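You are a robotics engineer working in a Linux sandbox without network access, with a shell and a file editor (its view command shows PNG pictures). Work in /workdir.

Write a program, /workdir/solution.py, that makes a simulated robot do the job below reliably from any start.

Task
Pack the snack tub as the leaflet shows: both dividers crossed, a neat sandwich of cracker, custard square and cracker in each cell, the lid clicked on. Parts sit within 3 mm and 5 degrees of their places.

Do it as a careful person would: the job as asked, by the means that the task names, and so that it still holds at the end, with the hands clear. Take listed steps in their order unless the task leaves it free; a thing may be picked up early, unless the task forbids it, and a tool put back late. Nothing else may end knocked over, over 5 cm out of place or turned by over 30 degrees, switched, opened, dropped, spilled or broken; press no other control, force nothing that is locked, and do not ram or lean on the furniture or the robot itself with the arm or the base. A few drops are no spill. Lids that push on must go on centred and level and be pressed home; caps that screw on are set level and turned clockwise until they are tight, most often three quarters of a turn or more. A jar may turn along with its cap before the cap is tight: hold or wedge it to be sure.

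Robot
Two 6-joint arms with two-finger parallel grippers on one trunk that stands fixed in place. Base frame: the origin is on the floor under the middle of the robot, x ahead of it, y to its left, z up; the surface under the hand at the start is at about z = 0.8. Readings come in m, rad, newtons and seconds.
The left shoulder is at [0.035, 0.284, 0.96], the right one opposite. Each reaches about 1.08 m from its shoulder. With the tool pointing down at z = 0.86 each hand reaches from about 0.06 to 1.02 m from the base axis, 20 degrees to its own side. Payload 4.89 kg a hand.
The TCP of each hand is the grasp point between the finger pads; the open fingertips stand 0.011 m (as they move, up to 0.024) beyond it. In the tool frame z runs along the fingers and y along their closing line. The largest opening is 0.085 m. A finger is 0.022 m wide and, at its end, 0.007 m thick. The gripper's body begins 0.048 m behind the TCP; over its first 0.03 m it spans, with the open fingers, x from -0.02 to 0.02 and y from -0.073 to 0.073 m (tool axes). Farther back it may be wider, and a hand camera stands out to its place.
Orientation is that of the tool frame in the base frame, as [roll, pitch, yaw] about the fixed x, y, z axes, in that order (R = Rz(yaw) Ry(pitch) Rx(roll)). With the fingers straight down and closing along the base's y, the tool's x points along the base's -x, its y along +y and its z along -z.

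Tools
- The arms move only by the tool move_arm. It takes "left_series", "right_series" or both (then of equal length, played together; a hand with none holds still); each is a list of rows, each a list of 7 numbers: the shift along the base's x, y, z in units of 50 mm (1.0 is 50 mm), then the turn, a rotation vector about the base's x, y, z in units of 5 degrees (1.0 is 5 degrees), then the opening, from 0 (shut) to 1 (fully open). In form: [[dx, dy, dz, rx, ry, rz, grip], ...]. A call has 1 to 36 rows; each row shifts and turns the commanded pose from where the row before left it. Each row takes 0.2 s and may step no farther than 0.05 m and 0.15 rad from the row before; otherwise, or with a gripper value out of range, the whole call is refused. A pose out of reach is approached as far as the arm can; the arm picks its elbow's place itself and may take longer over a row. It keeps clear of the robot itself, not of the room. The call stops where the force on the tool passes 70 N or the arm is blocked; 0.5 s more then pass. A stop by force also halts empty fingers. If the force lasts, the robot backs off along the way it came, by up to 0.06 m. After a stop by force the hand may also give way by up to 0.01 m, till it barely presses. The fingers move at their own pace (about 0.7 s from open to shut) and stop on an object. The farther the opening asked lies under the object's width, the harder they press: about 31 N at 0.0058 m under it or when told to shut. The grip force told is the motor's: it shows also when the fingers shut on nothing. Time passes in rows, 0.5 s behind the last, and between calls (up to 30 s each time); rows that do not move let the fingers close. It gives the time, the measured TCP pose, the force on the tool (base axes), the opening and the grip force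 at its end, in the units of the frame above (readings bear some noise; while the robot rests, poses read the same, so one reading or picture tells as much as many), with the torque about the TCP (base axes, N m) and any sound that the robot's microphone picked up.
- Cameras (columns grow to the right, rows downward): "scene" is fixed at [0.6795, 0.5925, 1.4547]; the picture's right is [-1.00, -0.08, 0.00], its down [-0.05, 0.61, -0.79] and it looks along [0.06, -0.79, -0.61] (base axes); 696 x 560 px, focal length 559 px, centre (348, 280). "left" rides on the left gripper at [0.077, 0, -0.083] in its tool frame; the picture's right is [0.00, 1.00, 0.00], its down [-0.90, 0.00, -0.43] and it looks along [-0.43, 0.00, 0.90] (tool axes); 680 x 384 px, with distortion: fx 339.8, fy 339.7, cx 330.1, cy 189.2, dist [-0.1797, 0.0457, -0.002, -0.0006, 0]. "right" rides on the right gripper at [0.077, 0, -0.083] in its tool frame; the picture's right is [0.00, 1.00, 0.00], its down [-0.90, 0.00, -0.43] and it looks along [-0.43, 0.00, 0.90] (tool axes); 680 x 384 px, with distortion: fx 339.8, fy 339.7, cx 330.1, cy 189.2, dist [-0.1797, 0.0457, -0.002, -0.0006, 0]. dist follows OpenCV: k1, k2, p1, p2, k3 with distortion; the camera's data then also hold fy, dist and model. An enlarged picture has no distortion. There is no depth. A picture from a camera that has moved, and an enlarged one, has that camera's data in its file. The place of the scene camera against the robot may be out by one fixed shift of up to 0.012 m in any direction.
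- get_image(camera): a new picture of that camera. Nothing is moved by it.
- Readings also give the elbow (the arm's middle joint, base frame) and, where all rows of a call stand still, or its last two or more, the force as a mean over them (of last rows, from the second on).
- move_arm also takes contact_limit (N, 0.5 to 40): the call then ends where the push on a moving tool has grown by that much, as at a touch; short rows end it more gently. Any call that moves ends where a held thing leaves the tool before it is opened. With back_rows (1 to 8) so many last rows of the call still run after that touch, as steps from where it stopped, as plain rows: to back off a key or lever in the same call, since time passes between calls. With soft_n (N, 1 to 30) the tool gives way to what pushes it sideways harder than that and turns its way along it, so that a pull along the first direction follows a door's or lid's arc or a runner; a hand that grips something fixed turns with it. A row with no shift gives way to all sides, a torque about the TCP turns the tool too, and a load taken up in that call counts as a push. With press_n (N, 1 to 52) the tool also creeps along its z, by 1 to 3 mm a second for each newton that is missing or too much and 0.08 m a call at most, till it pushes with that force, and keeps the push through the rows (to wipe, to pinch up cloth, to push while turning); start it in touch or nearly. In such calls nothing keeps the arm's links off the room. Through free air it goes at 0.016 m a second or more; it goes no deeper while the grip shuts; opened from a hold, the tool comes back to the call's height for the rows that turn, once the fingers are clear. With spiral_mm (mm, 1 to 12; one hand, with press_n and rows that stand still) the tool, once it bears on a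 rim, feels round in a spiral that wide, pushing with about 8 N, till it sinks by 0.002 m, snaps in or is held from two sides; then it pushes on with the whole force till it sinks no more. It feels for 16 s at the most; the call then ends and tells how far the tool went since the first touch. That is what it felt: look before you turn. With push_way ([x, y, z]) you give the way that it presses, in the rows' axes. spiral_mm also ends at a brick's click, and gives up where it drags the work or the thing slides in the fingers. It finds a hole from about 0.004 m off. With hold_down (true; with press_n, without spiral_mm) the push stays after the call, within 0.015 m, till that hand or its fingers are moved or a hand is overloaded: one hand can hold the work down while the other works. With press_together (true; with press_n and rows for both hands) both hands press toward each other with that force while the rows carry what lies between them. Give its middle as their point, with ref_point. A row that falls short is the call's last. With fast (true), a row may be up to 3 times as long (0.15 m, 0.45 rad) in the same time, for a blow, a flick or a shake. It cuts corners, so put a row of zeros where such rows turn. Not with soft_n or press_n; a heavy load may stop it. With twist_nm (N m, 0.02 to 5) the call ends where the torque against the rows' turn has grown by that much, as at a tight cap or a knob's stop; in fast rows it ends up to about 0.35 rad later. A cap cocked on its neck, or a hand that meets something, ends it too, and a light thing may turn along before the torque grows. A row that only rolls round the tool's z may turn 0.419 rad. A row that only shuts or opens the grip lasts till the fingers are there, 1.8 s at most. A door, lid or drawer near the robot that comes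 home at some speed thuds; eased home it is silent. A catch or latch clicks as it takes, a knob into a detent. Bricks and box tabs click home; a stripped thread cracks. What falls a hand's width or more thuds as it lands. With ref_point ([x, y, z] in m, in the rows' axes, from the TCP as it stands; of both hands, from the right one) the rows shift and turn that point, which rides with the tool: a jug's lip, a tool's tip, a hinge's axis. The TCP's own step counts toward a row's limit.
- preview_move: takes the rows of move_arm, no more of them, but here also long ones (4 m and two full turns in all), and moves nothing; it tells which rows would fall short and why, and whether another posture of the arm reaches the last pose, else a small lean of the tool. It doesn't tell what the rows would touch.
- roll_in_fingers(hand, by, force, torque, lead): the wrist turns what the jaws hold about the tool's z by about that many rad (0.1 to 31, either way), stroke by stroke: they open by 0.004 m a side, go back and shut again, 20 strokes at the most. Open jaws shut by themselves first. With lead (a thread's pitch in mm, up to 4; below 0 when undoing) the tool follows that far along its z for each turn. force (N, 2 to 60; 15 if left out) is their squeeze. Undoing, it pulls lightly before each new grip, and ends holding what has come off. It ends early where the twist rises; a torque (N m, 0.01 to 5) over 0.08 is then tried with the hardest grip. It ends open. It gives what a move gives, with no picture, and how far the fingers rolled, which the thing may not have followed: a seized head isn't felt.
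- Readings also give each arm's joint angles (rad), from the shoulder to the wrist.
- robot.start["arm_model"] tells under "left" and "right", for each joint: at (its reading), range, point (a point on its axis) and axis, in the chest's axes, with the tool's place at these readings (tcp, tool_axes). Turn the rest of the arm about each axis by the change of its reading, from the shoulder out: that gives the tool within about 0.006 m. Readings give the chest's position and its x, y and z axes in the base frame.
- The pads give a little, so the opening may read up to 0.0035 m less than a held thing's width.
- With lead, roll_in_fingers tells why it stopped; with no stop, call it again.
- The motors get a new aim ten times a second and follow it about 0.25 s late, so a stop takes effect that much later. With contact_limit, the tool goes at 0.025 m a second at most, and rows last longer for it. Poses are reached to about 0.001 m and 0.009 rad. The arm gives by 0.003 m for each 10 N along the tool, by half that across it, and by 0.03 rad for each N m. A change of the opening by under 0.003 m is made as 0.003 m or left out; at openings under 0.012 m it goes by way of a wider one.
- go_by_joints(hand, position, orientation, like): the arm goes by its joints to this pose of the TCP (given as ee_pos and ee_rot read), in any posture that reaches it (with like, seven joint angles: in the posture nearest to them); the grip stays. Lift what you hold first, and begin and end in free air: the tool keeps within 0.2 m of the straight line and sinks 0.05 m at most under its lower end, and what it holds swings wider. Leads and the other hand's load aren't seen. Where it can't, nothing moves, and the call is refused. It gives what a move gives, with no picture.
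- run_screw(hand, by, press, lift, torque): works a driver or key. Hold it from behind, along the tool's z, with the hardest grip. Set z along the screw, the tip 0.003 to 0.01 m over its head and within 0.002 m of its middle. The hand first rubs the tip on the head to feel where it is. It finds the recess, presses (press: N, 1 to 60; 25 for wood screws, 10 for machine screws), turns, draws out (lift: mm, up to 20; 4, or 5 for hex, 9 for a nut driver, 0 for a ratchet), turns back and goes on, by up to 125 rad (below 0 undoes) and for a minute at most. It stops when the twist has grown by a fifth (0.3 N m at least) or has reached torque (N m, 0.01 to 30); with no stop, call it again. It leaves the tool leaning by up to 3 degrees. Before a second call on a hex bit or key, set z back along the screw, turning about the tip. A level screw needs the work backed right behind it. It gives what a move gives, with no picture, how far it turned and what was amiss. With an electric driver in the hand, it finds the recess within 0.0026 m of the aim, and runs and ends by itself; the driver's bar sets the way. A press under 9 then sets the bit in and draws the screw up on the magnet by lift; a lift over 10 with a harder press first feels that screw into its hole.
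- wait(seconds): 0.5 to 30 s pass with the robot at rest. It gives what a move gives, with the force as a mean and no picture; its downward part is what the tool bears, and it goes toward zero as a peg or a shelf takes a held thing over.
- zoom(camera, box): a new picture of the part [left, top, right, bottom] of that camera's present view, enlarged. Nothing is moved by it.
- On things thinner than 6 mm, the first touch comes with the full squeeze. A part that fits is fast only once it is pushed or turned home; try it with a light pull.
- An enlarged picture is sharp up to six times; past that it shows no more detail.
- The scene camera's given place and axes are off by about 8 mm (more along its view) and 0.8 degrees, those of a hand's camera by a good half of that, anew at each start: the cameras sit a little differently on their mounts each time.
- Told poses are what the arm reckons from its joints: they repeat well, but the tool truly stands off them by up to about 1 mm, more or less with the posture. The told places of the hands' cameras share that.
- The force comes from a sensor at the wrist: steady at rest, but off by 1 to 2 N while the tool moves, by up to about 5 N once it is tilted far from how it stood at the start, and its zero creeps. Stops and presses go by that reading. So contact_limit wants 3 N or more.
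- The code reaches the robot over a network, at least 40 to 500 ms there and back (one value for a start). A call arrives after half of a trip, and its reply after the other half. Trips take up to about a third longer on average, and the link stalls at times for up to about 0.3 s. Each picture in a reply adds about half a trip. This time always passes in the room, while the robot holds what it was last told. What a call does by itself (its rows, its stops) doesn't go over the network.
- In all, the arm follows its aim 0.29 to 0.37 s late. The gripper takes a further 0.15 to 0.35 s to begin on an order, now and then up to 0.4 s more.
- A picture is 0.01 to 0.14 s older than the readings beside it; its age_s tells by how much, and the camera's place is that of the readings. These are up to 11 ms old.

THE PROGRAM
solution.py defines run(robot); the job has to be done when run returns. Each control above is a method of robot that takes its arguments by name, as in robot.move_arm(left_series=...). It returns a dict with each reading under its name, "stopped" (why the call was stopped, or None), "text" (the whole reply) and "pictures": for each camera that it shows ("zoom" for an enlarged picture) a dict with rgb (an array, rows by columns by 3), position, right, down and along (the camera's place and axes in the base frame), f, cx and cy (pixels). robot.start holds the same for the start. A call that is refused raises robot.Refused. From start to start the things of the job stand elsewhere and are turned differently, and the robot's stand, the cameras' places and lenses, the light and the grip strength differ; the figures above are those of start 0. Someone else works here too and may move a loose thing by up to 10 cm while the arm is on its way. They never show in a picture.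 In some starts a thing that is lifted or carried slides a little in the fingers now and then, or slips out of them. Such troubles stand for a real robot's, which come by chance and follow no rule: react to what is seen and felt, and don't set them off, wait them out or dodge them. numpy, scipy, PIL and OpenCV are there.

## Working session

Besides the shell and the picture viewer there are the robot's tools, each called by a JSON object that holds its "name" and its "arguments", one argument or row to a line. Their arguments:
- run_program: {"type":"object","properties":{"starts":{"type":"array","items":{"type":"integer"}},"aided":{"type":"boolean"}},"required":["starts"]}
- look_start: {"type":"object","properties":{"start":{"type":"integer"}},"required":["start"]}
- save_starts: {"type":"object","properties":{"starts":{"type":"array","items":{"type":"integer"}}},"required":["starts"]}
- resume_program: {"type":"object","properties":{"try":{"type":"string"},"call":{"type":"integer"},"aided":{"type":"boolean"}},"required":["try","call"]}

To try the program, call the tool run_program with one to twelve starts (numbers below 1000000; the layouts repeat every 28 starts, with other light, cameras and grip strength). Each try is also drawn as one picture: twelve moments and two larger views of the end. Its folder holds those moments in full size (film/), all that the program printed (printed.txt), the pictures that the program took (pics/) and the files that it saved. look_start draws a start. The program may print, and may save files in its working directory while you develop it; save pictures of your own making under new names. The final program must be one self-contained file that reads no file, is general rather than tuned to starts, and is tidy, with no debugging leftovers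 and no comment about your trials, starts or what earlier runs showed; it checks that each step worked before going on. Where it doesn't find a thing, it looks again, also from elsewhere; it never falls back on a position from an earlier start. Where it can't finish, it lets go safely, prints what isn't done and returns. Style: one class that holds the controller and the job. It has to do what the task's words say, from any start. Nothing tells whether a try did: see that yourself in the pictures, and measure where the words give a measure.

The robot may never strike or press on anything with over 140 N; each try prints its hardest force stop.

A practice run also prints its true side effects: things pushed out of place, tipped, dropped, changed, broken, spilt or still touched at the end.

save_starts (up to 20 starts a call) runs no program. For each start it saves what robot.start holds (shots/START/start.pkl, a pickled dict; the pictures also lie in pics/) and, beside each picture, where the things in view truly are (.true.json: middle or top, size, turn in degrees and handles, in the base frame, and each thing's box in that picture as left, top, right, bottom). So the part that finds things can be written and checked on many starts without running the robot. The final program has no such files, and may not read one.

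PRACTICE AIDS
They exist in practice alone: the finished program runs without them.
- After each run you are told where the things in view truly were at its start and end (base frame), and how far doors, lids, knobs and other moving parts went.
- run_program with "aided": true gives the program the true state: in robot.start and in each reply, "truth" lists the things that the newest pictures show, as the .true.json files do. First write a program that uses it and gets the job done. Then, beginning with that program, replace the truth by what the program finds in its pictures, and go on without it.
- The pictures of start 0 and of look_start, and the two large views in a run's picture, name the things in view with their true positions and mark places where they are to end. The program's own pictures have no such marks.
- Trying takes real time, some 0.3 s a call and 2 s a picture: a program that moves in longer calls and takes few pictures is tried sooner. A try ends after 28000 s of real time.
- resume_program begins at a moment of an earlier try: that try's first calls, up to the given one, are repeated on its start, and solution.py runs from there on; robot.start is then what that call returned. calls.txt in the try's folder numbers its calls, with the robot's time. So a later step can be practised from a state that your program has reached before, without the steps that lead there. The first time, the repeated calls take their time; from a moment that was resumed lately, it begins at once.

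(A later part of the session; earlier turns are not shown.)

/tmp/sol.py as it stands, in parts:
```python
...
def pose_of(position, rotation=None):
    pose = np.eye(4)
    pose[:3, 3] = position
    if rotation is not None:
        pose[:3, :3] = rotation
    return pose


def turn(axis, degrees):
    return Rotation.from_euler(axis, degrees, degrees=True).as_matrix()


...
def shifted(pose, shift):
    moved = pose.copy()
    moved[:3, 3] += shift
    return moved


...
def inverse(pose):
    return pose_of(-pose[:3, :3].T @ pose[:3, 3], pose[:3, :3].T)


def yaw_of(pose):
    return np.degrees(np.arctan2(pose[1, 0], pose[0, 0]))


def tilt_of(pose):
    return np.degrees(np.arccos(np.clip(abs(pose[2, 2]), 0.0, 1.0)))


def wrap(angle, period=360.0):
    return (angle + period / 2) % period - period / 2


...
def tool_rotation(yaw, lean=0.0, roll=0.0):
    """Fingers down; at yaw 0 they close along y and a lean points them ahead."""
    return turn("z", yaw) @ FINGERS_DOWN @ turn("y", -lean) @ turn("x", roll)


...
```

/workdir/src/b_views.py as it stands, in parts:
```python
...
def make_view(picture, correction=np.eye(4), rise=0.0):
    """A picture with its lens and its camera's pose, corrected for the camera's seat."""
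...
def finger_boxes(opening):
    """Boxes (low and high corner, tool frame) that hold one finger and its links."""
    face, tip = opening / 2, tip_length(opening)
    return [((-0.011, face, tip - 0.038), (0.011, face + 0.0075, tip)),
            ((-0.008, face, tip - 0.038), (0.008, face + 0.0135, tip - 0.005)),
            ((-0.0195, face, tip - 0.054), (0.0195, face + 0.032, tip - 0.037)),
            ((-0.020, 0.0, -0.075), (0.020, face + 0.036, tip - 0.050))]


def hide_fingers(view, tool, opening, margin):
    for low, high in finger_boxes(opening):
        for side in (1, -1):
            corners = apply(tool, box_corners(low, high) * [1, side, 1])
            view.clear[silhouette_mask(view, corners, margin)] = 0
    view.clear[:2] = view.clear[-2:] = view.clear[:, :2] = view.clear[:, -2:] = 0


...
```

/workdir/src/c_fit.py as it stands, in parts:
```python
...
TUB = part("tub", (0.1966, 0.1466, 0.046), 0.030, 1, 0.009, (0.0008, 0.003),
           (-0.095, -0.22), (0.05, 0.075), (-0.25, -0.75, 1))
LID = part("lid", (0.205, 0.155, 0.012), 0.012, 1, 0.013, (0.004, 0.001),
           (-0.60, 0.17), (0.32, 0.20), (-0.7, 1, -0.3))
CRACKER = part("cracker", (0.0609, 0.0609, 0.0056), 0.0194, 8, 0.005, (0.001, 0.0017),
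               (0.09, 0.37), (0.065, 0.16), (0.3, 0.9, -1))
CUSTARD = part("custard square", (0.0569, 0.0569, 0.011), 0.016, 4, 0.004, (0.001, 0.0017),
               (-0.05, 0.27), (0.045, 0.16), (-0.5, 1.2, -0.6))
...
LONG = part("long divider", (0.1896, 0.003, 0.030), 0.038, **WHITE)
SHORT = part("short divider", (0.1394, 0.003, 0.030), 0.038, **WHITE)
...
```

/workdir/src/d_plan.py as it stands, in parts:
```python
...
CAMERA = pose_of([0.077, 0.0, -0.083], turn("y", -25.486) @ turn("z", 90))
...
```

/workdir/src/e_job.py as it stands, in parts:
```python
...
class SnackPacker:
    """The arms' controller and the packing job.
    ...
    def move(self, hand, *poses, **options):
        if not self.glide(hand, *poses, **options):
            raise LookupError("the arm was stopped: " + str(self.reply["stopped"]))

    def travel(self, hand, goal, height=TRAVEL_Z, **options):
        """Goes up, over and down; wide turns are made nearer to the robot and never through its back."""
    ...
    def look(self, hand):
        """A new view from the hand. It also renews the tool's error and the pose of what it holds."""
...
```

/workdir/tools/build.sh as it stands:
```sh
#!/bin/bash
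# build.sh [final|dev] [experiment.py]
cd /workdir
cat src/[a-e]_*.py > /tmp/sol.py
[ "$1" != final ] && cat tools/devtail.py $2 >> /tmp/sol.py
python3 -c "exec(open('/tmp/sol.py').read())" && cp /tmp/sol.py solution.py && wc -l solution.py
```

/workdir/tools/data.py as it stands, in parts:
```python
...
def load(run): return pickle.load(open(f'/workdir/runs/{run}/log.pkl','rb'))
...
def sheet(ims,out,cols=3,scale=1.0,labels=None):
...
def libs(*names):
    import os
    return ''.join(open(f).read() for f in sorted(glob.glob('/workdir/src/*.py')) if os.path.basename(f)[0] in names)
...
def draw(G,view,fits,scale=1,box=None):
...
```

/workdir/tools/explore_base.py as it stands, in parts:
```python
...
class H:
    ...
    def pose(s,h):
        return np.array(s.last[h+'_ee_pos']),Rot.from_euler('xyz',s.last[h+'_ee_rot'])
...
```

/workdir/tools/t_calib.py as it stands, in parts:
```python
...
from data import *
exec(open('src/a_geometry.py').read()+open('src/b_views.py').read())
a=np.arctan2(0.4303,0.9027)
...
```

View /workdir/runs/008_start0/film.png

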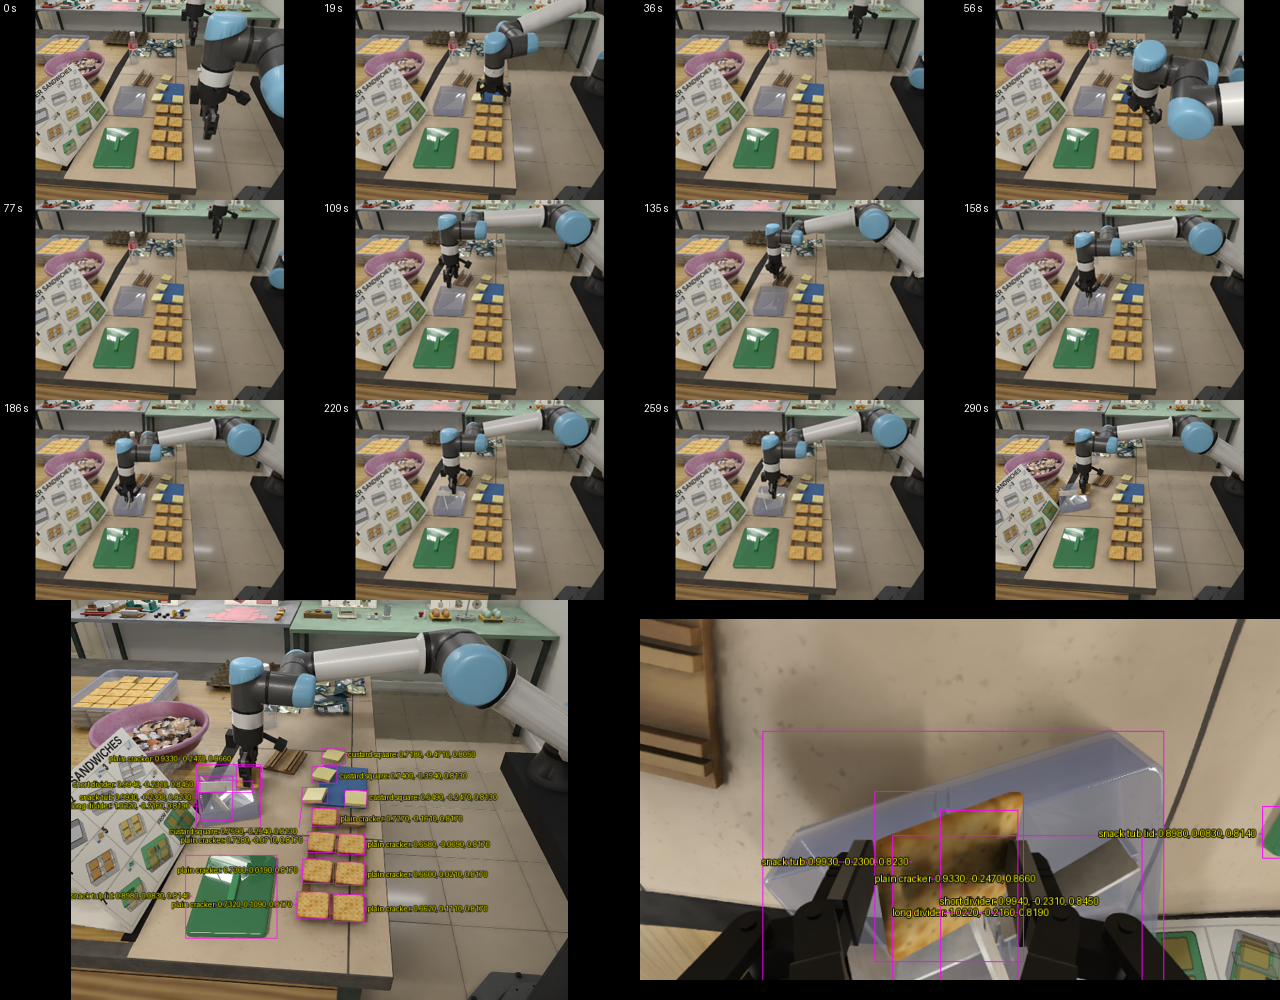

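```bash
cd /workdir && head -30 runs/008_start0/printed.txt | cut -c1-70 | paste - - ; cat > tools/dbg.py <<'EOF'
"""dbg.py run [list a b | show i j k ...]"""
import sys; sys.path.insert(0,'/workdir/tools')
from data import *
exec(libs('a','b','c','d')); G=globals()
KINDS={k.name:k for k in (TUB,LID,CRACKER,CUSTARD,LONG,SHORT)}
TN={'tub':'snack tub','lid':'snack tub lid','cracker':'plain cracker'}
def getview(L,i):
    e=L[i]; st=e['state']; h=e['args']['camera']
    v=make_view(e['reply']['pictures'][h],np.eye(4) if st['seat'] is None else st['seat'],st['rise']); v.rgb/=st['white']
    v.tool=v.told@inverse(CAMERA); hide_fingers(v,v.tool,st['width'],5); v.index=i; return v
def truth_err(L,i,kind,pose):
    T=[t for t in (L[i]['reply'].get('truth') or []) if t['name']==TN.get(kind,kind)]
    if not T: return ''
    t=min(T,key=lambda t:np.linalg.norm(np.array(t['centre'])-pose[:3,3])); c=np.array(t['centre'])
    if kind=='lid': c[2]-=0.008
    return 'err %s y%.0f t%.0f/%.0f'%(((pose[:3,3]-c)*1e3).round(1),wrap(yaw_of(pose)-t['yaw'],KINDS[kind].period),tilt_of(pose),t['tilt'])
def listing(L,a,b,moves=True):
    for i in range(a,min(b,len(L))):
        e=L[i]; r=e['reply']
        if e['call']=='move_arm':
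            h='right' if 'right_series' in e['args'] else 'left'
            if moves or r['stopped']: print(i,'/'.join(e['stack'][-3:]),len(e['args'][h+'_series']),np.array(r[h+'_ee_pos']),'F',r[h+'_wrist_force'],'w %.1f %.1fN'%(r[h+'_gripper_width']*1e3,r[h+'_gripper_force']),(r['stopped'] or '')[:70])
        elif e['call']=='get_image':
            print(i,'IMG','/'.join(e['stack'][-3:-1]))
            for n in e['notes']:
                if n['by']!='detect' or len(e['notes'])<5: print('     ',n['by'],n['kind'],'sup %.2f seen %.2f'%(n['support'],n['seen']),n['pose'][:3,3],'%.2f'%yaw_of(n['pose']),truth_err(L,i,n['kind'],n['pose']))
def show(L,ids,out='a.png',cols=2,scale=1):
    ims=[]
    for i in ids:
        v=getview(L,i); fits=[(KINDS[n['kind']],n['pose']) for e in L[i:i+2] for n in e['notes'] if i in n['views']]
        ims.append(draw(G,v,fits))
    sheet(ims,out,cols,scale,ids)
if __name__=='__main__':
    L=load(sys.argv[1]); n=[int(x) for x in sys.argv[3:]]
    if sys.argv[2]=='list': listing(L,*n)
    elif sys.argv[2]=='fits': listing(L,*n,moves=False)
    else: show(L,n)
EOF
python3 tools/dbg.py 008_start0 list 52 90
```

```text
  left 46.0 [0.0, -0.5, -0.1] [0.09, 0.0, 0.01]	  left 44.0 [0.1, -0.5, 0.2] [0.09, 0.03, 0.02]
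  left 42.0 [0.2, -0.7, 0.6] [0.02, 0.05, 0.01]	  left 40.0 [-0.2, -0.3, 2.4] [-0.19, -0.05, 0.02]
  left 38.0 [0.4, -0.4, 2.7] [-0.2, 0.04, 0.02]	  left 36.0 [0.4, -0.1, 2.7] [-0.25, 0.03, 0.01]
  left 34.0 [0.2, -0.4, 3.2] [-0.21, 0.03, 0.0]	  left 32.0 [0.5, 0.8, 2.5] [-0.25, 0.09, -0.01]
  left 30.0 [-0.1, 0.0, 3.2] [-0.31, 0.02, -0.03]	  left 28.0 [0.3, 0.2, 2.7] [-0.31, 0.09, -0.03]
  left 26.0 [-0.4, 0.2, 2.9] [-0.33, -0.02, -0.02]	  left 24.0 [-0.2, 0.4, 3.2] [-0.34, -0.01, -0.01]
  left 22.0 [-0.5, 0.5, 3.6] [-0.36, -0.07, -0.02]	  left 20.0 [-0.2, -0.1, 3.6] [-0.27, -0.02, 0.0]
  left 18.0 [-0.3, -0.6, 2.9] [-0.23, -0.02, 0.0]	  left 16.0 [0.0, -0.6, 3.1] [-0.22, 0.02, -0.01]
  left 14.0 [0.3, 0.0, 2.7] [-0.3, -0.01, 0.03]	  left 12.0 [0.5, 0.0, 2.7] [-0.31, 0.06, 0.03]
  left 10.0 [-0.1, 0.2, 6.1] [-0.29, 0.07, 0.02]	  left 8.0 [-0.9, 0.0, 9.2] [-0.26, 0.07, 0.01]
  left 6.0 [0.8, 0.1, 13.0] [-0.27, 0.02, 0.07]	  left 4.0 [-1.9, -0.2, 16.9] [-0.23, 0.12, 0.05]
  left 2.0 [-0.6, 2.0, 19.8] [-0.2, 0.07, 0.04]	  left -0.0 [-1.0, 0.0, 22.7] [-0.17, 0.07, 0.03]
  left -2.0 [-1.4, 0.9, 26.2] [-0.04, 0.13, 0.01]	  left 46.0 [0.2, -0.1, 0.1] [0.02, 0.03, 0.01]
  left 44.0 [0.2, -0.3, -0.5] [0.04, 0.03, 0.0]	  left 42.0 [-0.5, -0.7, -0.5] [0.11, -0.07, 0.01]
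  left 40.0 [0.1, 0.2, 0.1] [-0.02, 0.01, 0.01]	  left 38.0 [0.3, -0.2, -0.2] [0.03, 0.04, 0.01]
52 look_at/travel/move 13 [ 0.8741 -0.2011  0.9468] F [0.3, -0.1, 0.1] w 85.3 0.1N 
53 IMG look_at/_look
54 look_at/travel/move 10 [ 0.8791 -0.2195  0.9469] F [0.3, -0.6, -0.4] w 85.3 0.1N 
55 IMG look_at/_look
      detect tub sup 0.88 seen 0.87 [ 0.8951 -0.2055  0.823 ] 90.95 err [ 1.1 -0.5  0. ] y-0 t0/0
56 look_at/travel/move 12 [ 0.8704 -0.4274  0.9468] F [0.6, -0.2, -0.3] w 85.3 0.0N 
57 IMG look_at/_look
58 look_at/travel/move 10 [ 0.8702 -0.4462  0.9467] F [0.0, 0.1, 0.5] w 85.3 0.1N 
59 IMG look_at/_look
      detect long divider sup 1.00 seen 0.99 [ 0.8911 -0.4371  0.823 ] 76.13 err [ 0.1 -0.1  0. ] y0 t0/0
      detect long divider sup 0.87 seen 0.86 [ 0.8427 -0.3995  0.823 ] 76.18 err [-48.3  37.5   0. ] y0 t0/0
60 pick/travel/move 21 [ 0.8978 -0.4085  0.8821] F [-0.2, -0.6, -0.2] w 22.3 0.1N 
61 IMG pick/_look
      pick long divider sup 1.00 seen 0.57 [ 0.8914 -0.4346  0.823 ] -103.96 err [0.4 2.4 0. ] y0 t0/0
      pick long divider sup 1.00 seen 0.85 [ 0.8911 -0.437   0.823 ] -103.86 err [ 0.1 -0.   0. ] y0 t0/0
62 pick/travel/move 3 [ 0.8977 -0.4084  0.8679] F [0.3, -0.7, 0.1] w 22.3 0.0N 
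63 IMG pick/_look
      pick long divider sup 1.00 seen 0.50 [ 0.891  -0.4375  0.823 ] -103.89 err [ 0.  -0.5  0. ] y0 t0/0
      pick long divider sup 1.00 seen 0.76 [ 0.8911 -0.4371  0.823 ] -103.88 err [ 0.1 -0.1  0. ] y0 t0/0
64 fetch/pick/move 2 [ 0.8983 -0.4075  0.8674] F [1.2, -0.8, -0.6] w 22.3 0.1N 
65 fetch/pick/move 8 [ 0.8978 -0.4074  0.8472] F [0.3, -0.6, -0.2] w 22.3 0.0N 
66 fetch/pick/set_opening 1 [ 0.8978 -0.4075  0.8473] F [0.5, -0.3, -0.1] w 2.9 26.1N 
67 fetch/pick/move 4 [ 0.8976 -0.4074  0.8612] F [0.8, -0.6, -1.1] w 2.9 25.6N 
68 IMG pick/_look
      measure_load long divider sup 1.00 seen 0.23 [ 0.8916 -0.4336  0.8369] -104.36 err [ 1.6  3.4 -0.1] y-0 t0/0
69 carry/travel/move 14 [ 0.8938 -0.1783  0.8905] F [0.6, -0.6, -0.4] w 2.9 26.0N 
70 IMG line_up/_look
      measure_load long divider sup 1.00 seen 0.24 [ 0.8948 -0.2051  0.8664] -89.54 err [-0.2  2.9  0.4] y-1 t1/1
      track_tub tub sup 1.00 seen 0.53 [ 0.8951 -0.2089  0.823 ] 90.96 err [ 1.1 -3.9  0. ] y-0 t0/0
71 insert_divider/line_up/move 2 [ 0.8943 -0.1823  0.8896] F [0.7, -0.3, -0.9] w 2.9 26.0N 
72 IMG line_up/_look
      measure_load long divider sup 1.00 seen 0.23 [ 0.8953 -0.2096  0.8655] -88.91 err [ 0.3  3.4 -0.5] y-1 t0/0
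      track_tub tub sup 0.99 seen 0.54 [ 0.8952 -0.2082  0.823 ] 90.98 err [ 1.2 -3.2  0. ] y-0 t0/0
73 insert_divider/line_up/move 2 [ 0.8942 -0.181   0.89  ] F [-0.5, -0.9, -1.1] w 2.9 26.0N 
74 IMG line_up/_look
      measure_load long divider sup 1.00 seen 0.26 [ 0.8954 -0.2077  0.8663] -88.98 err [0.4 3.3 0.3] y-1 t0/0
      track_tub tub sup 1.00 seen 0.53 [ 0.8951 -0.2083  0.823 ] 90.99 err [ 1.1 -3.3  0. ] y-0 t0/0
75 insert_divider/line_up/move 2 [ 0.8943 -0.1818  0.8904] F [0.0, -0.8, -1.1] w 2.9 26.4N 
76 IMG line_up/_look
      measure_load long divider sup 1.00 seen 0.26 [ 0.895  -0.2085  0.8658] -89.01 err [ 0.   3.5 -0.2] y-1 t0/0
      track_tub tub sup 0.94 seen 0.54 [ 0.8949 -0.2077  0.823 ] 90.96 err [ 0.9 -2.7  0. ] y-0 t0/0
77 insert_divider/line_up/move 2 [ 0.8942 -0.1805  0.8902] F [0.2, 0.2, -1.7] w 2.9 26.3N 
78 IMG line_up/_look
      measure_load long divider sup 1.00 seen 0.26 [ 0.895  -0.2077  0.866 ] -89.01 err [0.  3.3 0. ] y-1 t0/0
      track_tub tub sup 1.00 seen 0.53 [ 0.8948 -0.2085  0.823 ] 90.95 err [ 0.8 -3.5  0. ] y-0 t0/0
79 insert_divider/line_up/move 2 [ 0.8932 -0.1817  0.8902] F [0.5, -0.1, -0.7] w 2.9 25.5N 
80 IMG line_up/_look
      measure_load long divider sup 1.00 seen 0.23 [ 0.894  -0.2088  0.8659] -88.99 err [ 0.   3.2 -0.1] y-1 t0/0
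      track_tub tub sup 0.99 seen 0.53 [ 0.8948 -0.208   0.823 ] 90.92 err [ 0.8 -3.   0. ] y-0 t0/0
81 insert_divider/line_up/move 2 [ 0.8942 -0.1806  0.8903] F [-0.2, -0.3, -1.1] w 2.9 25.4N 
82 IMG line_up/_look
      measure_load long divider sup 1.00 seen 0.23 [ 0.8949 -0.2075  0.8658] -89.01 err [-0.1  3.5 -0.2] y-1 t0/0
      track_tub tub sup 1.00 seen 0.53 [ 0.8948 -0.2081  0.823 ] 90.97 err [ 0.8 -3.1  0. ] y-0 t0/0
83 insert_divider/line_up/move 2 [ 0.8943 -0.1807  0.8905] F [0.4, -0.7, -0.5] w 2.9 25.3N 
84 run/insert_divider/move 2 [ 0.8943 -0.181   0.8886] F [0.0, -0.5, -0.1] w 2.9 25.3N 
85 run/insert_divider/move 2 [ 0.8943 -0.1808  0.8863] F [0.1, -0.5, 0.2] w 2.9 25.9N 
86 run/insert_divider/move 2 [ 0.8942 -0.1807  0.8848] F [0.2, -0.7, 0.6] w 2.9 26.2N 
87 run/insert_divider/move 2 [ 0.894  -0.1808  0.8838] F [-0.2, -0.3, 2.4] w 2.9 25.8N 
88 run/insert_divider/move 2 [ 0.8942 -0.1805  0.8819] F [0.4, -0.4, 2.7] w 2.9 25.9N 
89 run/insert_divider/move 2 [ 0.8937 -0.1804  0.8802] F [0.4, -0.1, 2.7] w 2.9 25.5N 
```

```bash
cd /workdir && python3 tools/dbg.py 008_start0 fits 108 150 | cut -c1-150 | head -34; python3 tools/dbg.py 008_start0 show 63 68 82 144
```

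```text
109 IMG insert_divider/_look
      measure_load long divider sup 1.00 seen 0.23 [ 0.8966 -0.2085  0.8315] -89.24 err [ 0.6  2.5 -8.5] y-0 t1/13
113 IMG insert_divider/_look
      track_tub tub sup 1.00 seen 0.48 [ 0.8956 -0.2101  0.823 ] 90.85 err [ 0.6 -4.1  0. ] y-0 t0/0
115 IMG look_at/_look
117 IMG look_at/_look
      detect short divider sup 1.00 seen 0.88 [ 0.8366 -0.4238  0.823 ] 75.97 err [0.6 0.2 0. ] y-0 t0/0
119 IMG pick/_look
      pick short divider sup 1.00 seen 0.65 [ 0.8365 -0.4239  0.823 ] -103.97 err [0.5 0.1 0. ] y0 t0/0
      pick short divider sup 1.00 seen 0.80 [ 0.8365 -0.4238  0.823 ] -104.00 err [0.5 0.2 0. ] y-0 t0/0
121 IMG pick/_look
      pick short divider sup 1.00 seen 0.57 [ 0.8365 -0.4236  0.823 ] -104.01 err [0.5 0.4 0. ] y-0 t0/0
      pick short divider sup 1.00 seen 0.74 [ 0.8365 -0.4238  0.823 ] -103.99 err [0.5 0.2 0. ] y0 t0/0
126 IMG pick/_look
      measure_load short divider sup 1.00 seen 0.21 [ 0.8377 -0.4214  0.8368] -104.25 err [ 0.7  1.6 -0.2] y-0 t0/0
128 IMG line_up/_look
      measure_load short divider sup 1.00 seen 0.18 [ 0.8983 -0.2094  0.8656] 1.10 err [ 0.3 -0.4 -0.4] y0 t0/0
      track_tub tub sup 1.00 seen 0.69 [ 0.8952 -0.2055  0.823 ] 91.11 err [ 0.2 -0.5  0. ] y0 t0/0
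130 IMG line_up/_look
      measure_load short divider sup 1.00 seen 0.18 [ 0.8952 -0.2054  0.8664] 1.24 err [ 1.2  0.6 -0.6] y0 t0/0
      track_tub tub sup 1.00 seen 0.69 [ 0.8956 -0.2054  0.823 ] 91.11 err [ 0.6 -0.4  0. ] y0 t0/0
132 IMG line_up/_look
      measure_load short divider sup 1.00 seen 0.18 [ 0.8952 -0.2052  0.8664] 1.38 err [ 1.2  0.8 -0.6] y0 t0/0
      track_tub tub sup 1.00 seen 0.69 [ 0.8956 -0.2054  0.823 ] 91.11 err [ 0.6 -0.4  0. ] y0 t0/0
134 IMG line_up/_look
      measure_load short divider sup 1.00 seen 0.18 [ 0.8961 -0.2049  0.8654] 1.55 err [ 1.1  1.1 -0.6] y1 t0/0
      track_tub tub sup 1.00 seen 0.69 [ 0.8954 -0.2055  0.823 ] 91.09 err [ 0.4 -0.5  0. ] y0 t0/0
136 IMG line_up/_look
      measure_load short divider sup 1.00 seen 0.18 [ 0.8954 -0.2062  0.8666] 0.86 err [ 1.4  0.8 -0.4] y1 t0/0
      track_tub tub sup 1.00 seen 0.69 [ 0.8953 -0.2057  0.823 ] 91.14 err [ 0.3 -0.7  0. ] y0 t0/0
138 IMG line_up/_look
      measure_load short divider sup 1.00 seen 0.18 [ 0.8953 -0.2048  0.8655] 1.60 err [ 1.3  1.2 -0.5] y1 t0/1
      track_tub tub sup 1.00 seen 0.69 [ 0.8956 -0.2056  0.823 ] 91.14 err [ 0.6 -0.6  0. ] y0 t0/0
140 IMG line_up/_lookTraceback (most recent call last):
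  File "/workdir/tools/dbg.py", line 37, in <module>
    else: show(L,n)
          ~~~~^^^^^
  File "/workdir/tools/dbg.py", line 30, in show
    v=getview(L,i); fits=[(KINDS[n['kind']],n['pose']) for e in L[i:i+2] for n in e['notes'] if i in n['views']]
  File "/workdir/tools/dbg.py", line 8, in getview
    e=L[i]; st=e['state']; h=e['args']['camera']
               ~^^^^^^^^^
KeyError: 'state'
```

View /workdir/view/a.png

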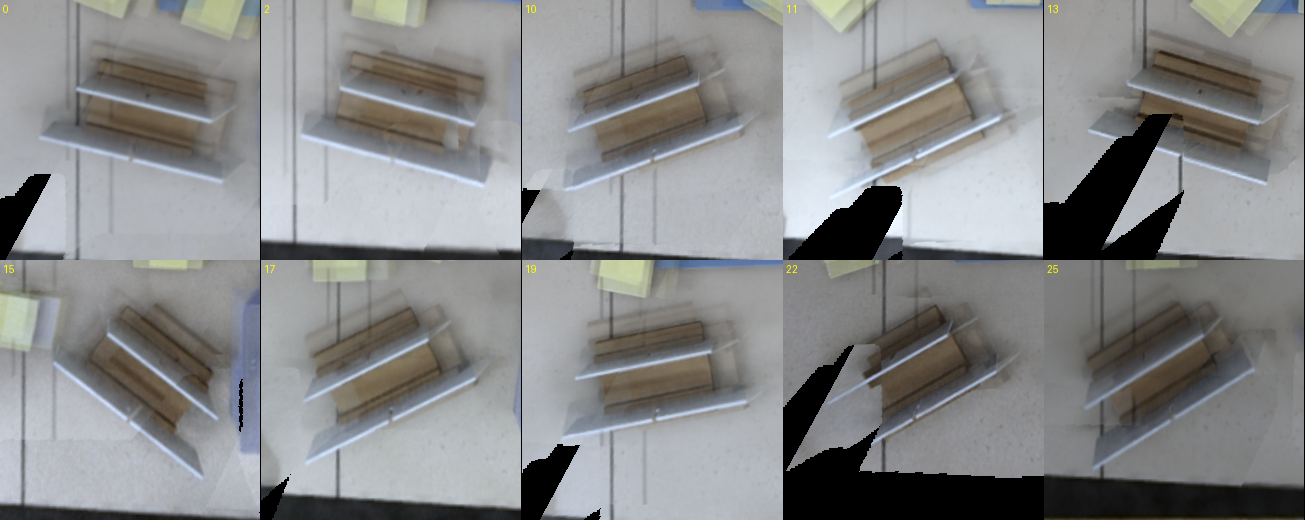

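```bash
cd /workdir && python3 tools/dbg.py 008_start0 show 63 68 82 140
```

```text
(no output)
```

View /workdir/view/a.png

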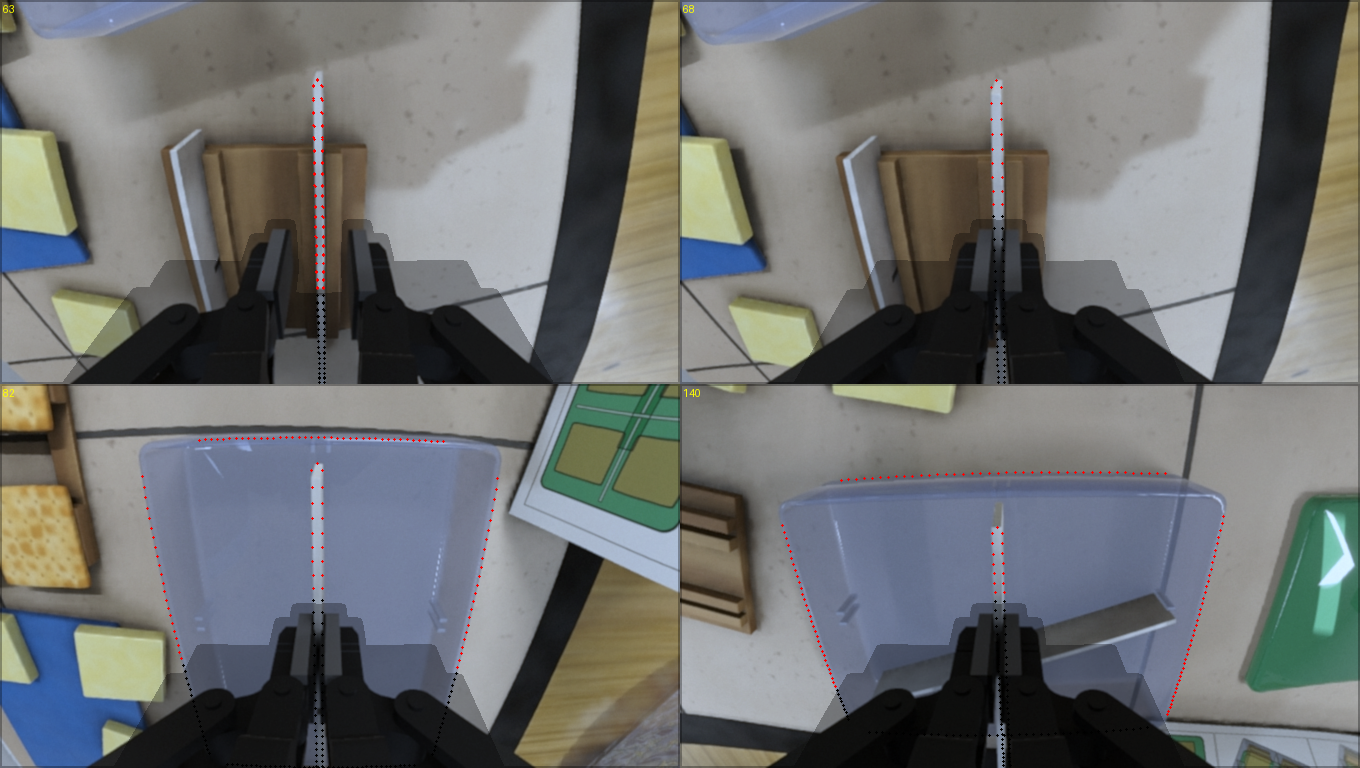

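```bash
cd /workdir && cat > tools/x_small.py <<'EOF'
def experiment(robot):
    np.set_printoptions(precision=2,suppress=True,linewidth=200)
    p=SnackPacker(robot); h='right'; arm=p.hands[h]; rng=np.random.default_rng(1)
    base=pose_of([0.89,-0.18,0.895],tool_rotation(-90))
    p.travel(h,shifted(base,[0,0,0.1])); p.move(h,base)
    def go(*poses,**k):
        arm.error[:]=0; p.move(h,*poses,**k)
    def rep(tag,d):
        p.look(h); e=arm.error; print(tag,np.array(d),'err',e[:3]*1e3,np.degrees(e[3:]))
    def tgt(d): return pose_of(base[:3,3]+[d[0]*1e-3,d[1]*1e-3,0],turn('z',d[2])@base[:3,:3])
    D=[rng.uniform(-1,1,3)*[0.8,0.8,0.4] for _ in range(6)]
    for d in D: go(tgt(d),step=0.005); rep('direct',d)
    rep('again',d)
    for d in D:
        t=tgt(d); go(pose_of(t[:3,3]+[-0.003,0.004,0.006],turn('z',-2)@t[:3,:3]),t,step=0.005); rep('runup',d)
    for d in D[:4]:
        t=tgt(d); go(pose_of(t[:3,3]+[-0.003,0.004,0.006],turn('z',-2)@t[:3,:3]),t,step=0.002); rep('slow ',d)
    for k in range(1,4):
        go(shifted(t,[0,0,-0.006*k]),step=0.002); rep('down',[k])
EOF
tools/build.sh dev tools/x_small.py
```

```text
1168 solution.py
```

{"name": "run_program", "arguments": {
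  "starts": [0],
  "aided": true
}}

```text
start 0: the program ran to its end; ended at 48 s after 41 calls; force stops 0; side effects: none; picture: runs/009_start0/film.png
truly, at the start (base frame, m): snack tub middle [0.894, -0.205, 0.823], turned 91.0 degrees; long divider middle [0.891, -0.437, 0.823], turned -104.0 degrees; short divider middle [0.836, -0.424, 0.823], turned -104.0 degrees; plain cracker middle [0.662, 0.111, 0.817], turned -90.0 degrees; plain cracker middle [0.732, 0.109, 0.817], turned -90.0 degrees; custard square middle [0.649, -0.247, 0.813], turned -93.0 degrees; plain cracker middle [0.66, 0.021, 0.817], turned -92.0 degrees; plain cracker middle [0.73, 0.019, 0.817], turned -93.0 degrees; custard square middle [0.74, -0.354, 0.813], turned -19.0 degrees; plain cracker middle [0.658, -0.069, 0.817], turned -92.0 degrees; plain cracker middle [0.728, -0.071, 0.817], turned -93.0 degrees; custard square middle [0.718, -0.471, 0.805], turned 70.0 degrees; plain cracker middle [0.657, -0.159, 0.817], turned -89.0 degrees; plain cracker middle [0.727, -0.161, 0.817], turned -90.0 degrees; custard square middle [0.759, -0.254, 0.813], turned 168.0 degrees; snack tub lid middle [0.898, 0.083, 0.814], turned -87.0 degrees
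truly, at the end (base frame, m): snack tub middle [0.894, -0.205, 0.823], turned 91.0 degrees; long divider middle [0.891, -0.437, 0.823], turned -104.0 degrees; short divider middle [0.836, -0.424, 0.823], turned -104.0 degrees; plain cracker middle [0.662, 0.111, 0.817], turned -90.0 degrees; plain cracker middle [0.732, 0.109, 0.817], turned -90.0 degrees; custard square middle [0.649, -0.247, 0.813], turned -93.0 degrees; plain cracker middle [0.66, 0.021, 0.817], turned -92.0 degrees; plain cracker middle [0.73, 0.019, 0.817], turned -93.0 degrees; custard square middle [0.74, -0.354, 0.813], turned -19.0 degrees; plain cracker middle [0.658, -0.069, 0.817], turned -92.0 degrees; plain cracker middle [0.728, -0.071, 0.817], turned -93.0 degrees; custard square middle [0.718, -0.471, 0.805], turned 70.0 degrees; plain cracker middle [0.657, -0.159, 0.817], turned -89.0 degrees; plain cracker middle [0.727, -0.161, 0.817], turned -90.0 degrees; custard square middle [0.759, -0.254, 0.813], turned 168.0 degrees; snack tub lid middle [0.898, 0.083, 0.814], turned -87.0 degrees
direct [ 0.02  0.72 -0.28] err [ 0.94 -0.23  0.22] [ 0.06 -0.13 -0.18]
direct [ 0.72 -0.3  -0.06] err [1.11 0.23 0.08] [ 0.09 -0.12  0.1 ]
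direct [ 0.52 -0.15  0.04] err [1.29 0.26 0.09] [ 0.08 -0.12 -0.  ]
direct [-0.76  0.41  0.03] err [1.5  0.69 0.01] [ 0.07 -0.13  0.01]
direct [-0.27  0.46 -0.16] err [ 1.01  0.64 -0.09] [ 0.07 -0.13  0.2 ]
direct [-0.07 -0.59 -0.08] err [ 0.81  0.6  -0.01] [ 0.08 -0.14  0.1 ]
again [-0.07 -0.59 -0.08] err [ 0.81  0.6  -0.01] [ 0.08 -0.14  0.11]
runup [ 0.02  0.72 -0.28] err [1.29 1.18 0.01] [ 0.07 -0.15 -0.02]
runup [ 0.72 -0.3  -0.06] err [ 1.28  1.09 -0.08] [ 0.06 -0.18 -0.06]
runup [ 0.52 -0.15  0.04] err [1.29 1.13 0.12] [ 0.06 -0.25 -0.15]
runup [-0.76  0.41  0.03] err [1.06 0.89 0.21] [ 0.07 -0.29 -0.12]
runup [-0.27  0.46 -0.16] err [0.61 0.92 0.52] [ 0.06 -0.31  0.07]
runup [-0.07 -0.59 -0.08] err [0.94 0.7  0.08] [ 0.01 -0.05 -0.08]
slow  [ 0.02  0.72 -0.28] err [0.64 0.76 0.02] [-0.01 -0.09 -0.22]
slow  [ 0.72 -0.3  -0.06] err [ 0.91  1.37 -0.08] [-0.02 -0.07  0.08]
slow  [ 0.52 -0.15  0.04] err [1.13 0.54 0.5 ] [-0.  -0.1 -0.1]
slow  [-0.76  0.41  0.03] err [ 1.19  0.89 -0.19] [-0.01 -0.2   0.  ]
down [1] err [ 1.06  0.98 -0.18] [-0.01 -0.18  0.01]
down [2] err [1.09 1.09 0.61] [-0.01 -0.2   0.01]
down [3] err [0.87 1.28 0.22] [-0.01 -0.19  0.  ]
```

```bash
cd /workdir && python3 - <<'EOF'
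s=open('src/b_views.py').read()
a=s.index("    return [((-0.011, face, tip - 0.038)"); b=s.index("def hide_fingers")
s=s[:a]+'''    return [((-0.011, face, tip - 0.038), (0.011, face + 0.0075, tip)),
            ((-0.008, face, tip - 0.038), (0.008, face + 0.0135, tip - 0.008)),
            ((-0.0195, face, tip - 0.052), (0.0195, face + 0.013, tip - 0.038)),
            ((-0.013, face, tip - 0.055), (0.013, face + 0.032, tip - 0.043)),
            ((-0.020, 0.0, -0.075), (0.020, face + 0.036, tip - 0.058))]


'''+s[b:]
open('src/b_views.py','w').write(s)
EOF
python3 - <<'EOF'
import sys; sys.path.insert(0,'/workdir/tools')
from dbg import *
L=load('008_start0')
ids=[i for i,e in enumerate(L) if e['call']=='get_image']
ims=[]
for i in (55,63,82,ids[-1]):
    v=getview(L,i); im=np.clip(v.rgb*1.3,0,255).astype(np.uint8).copy()
    c,_=cv2.findContours((v.clear<0.5).astype(np.uint8),cv2.RETR_LIST,cv2.CHAIN_APPROX_NONE); cv2.drawContours(im,c,-1,(255,0,0),1); ims.append(im[150:])
sheet(ims,'a.png',2,1)
EOF
```

```text
(no output)
```

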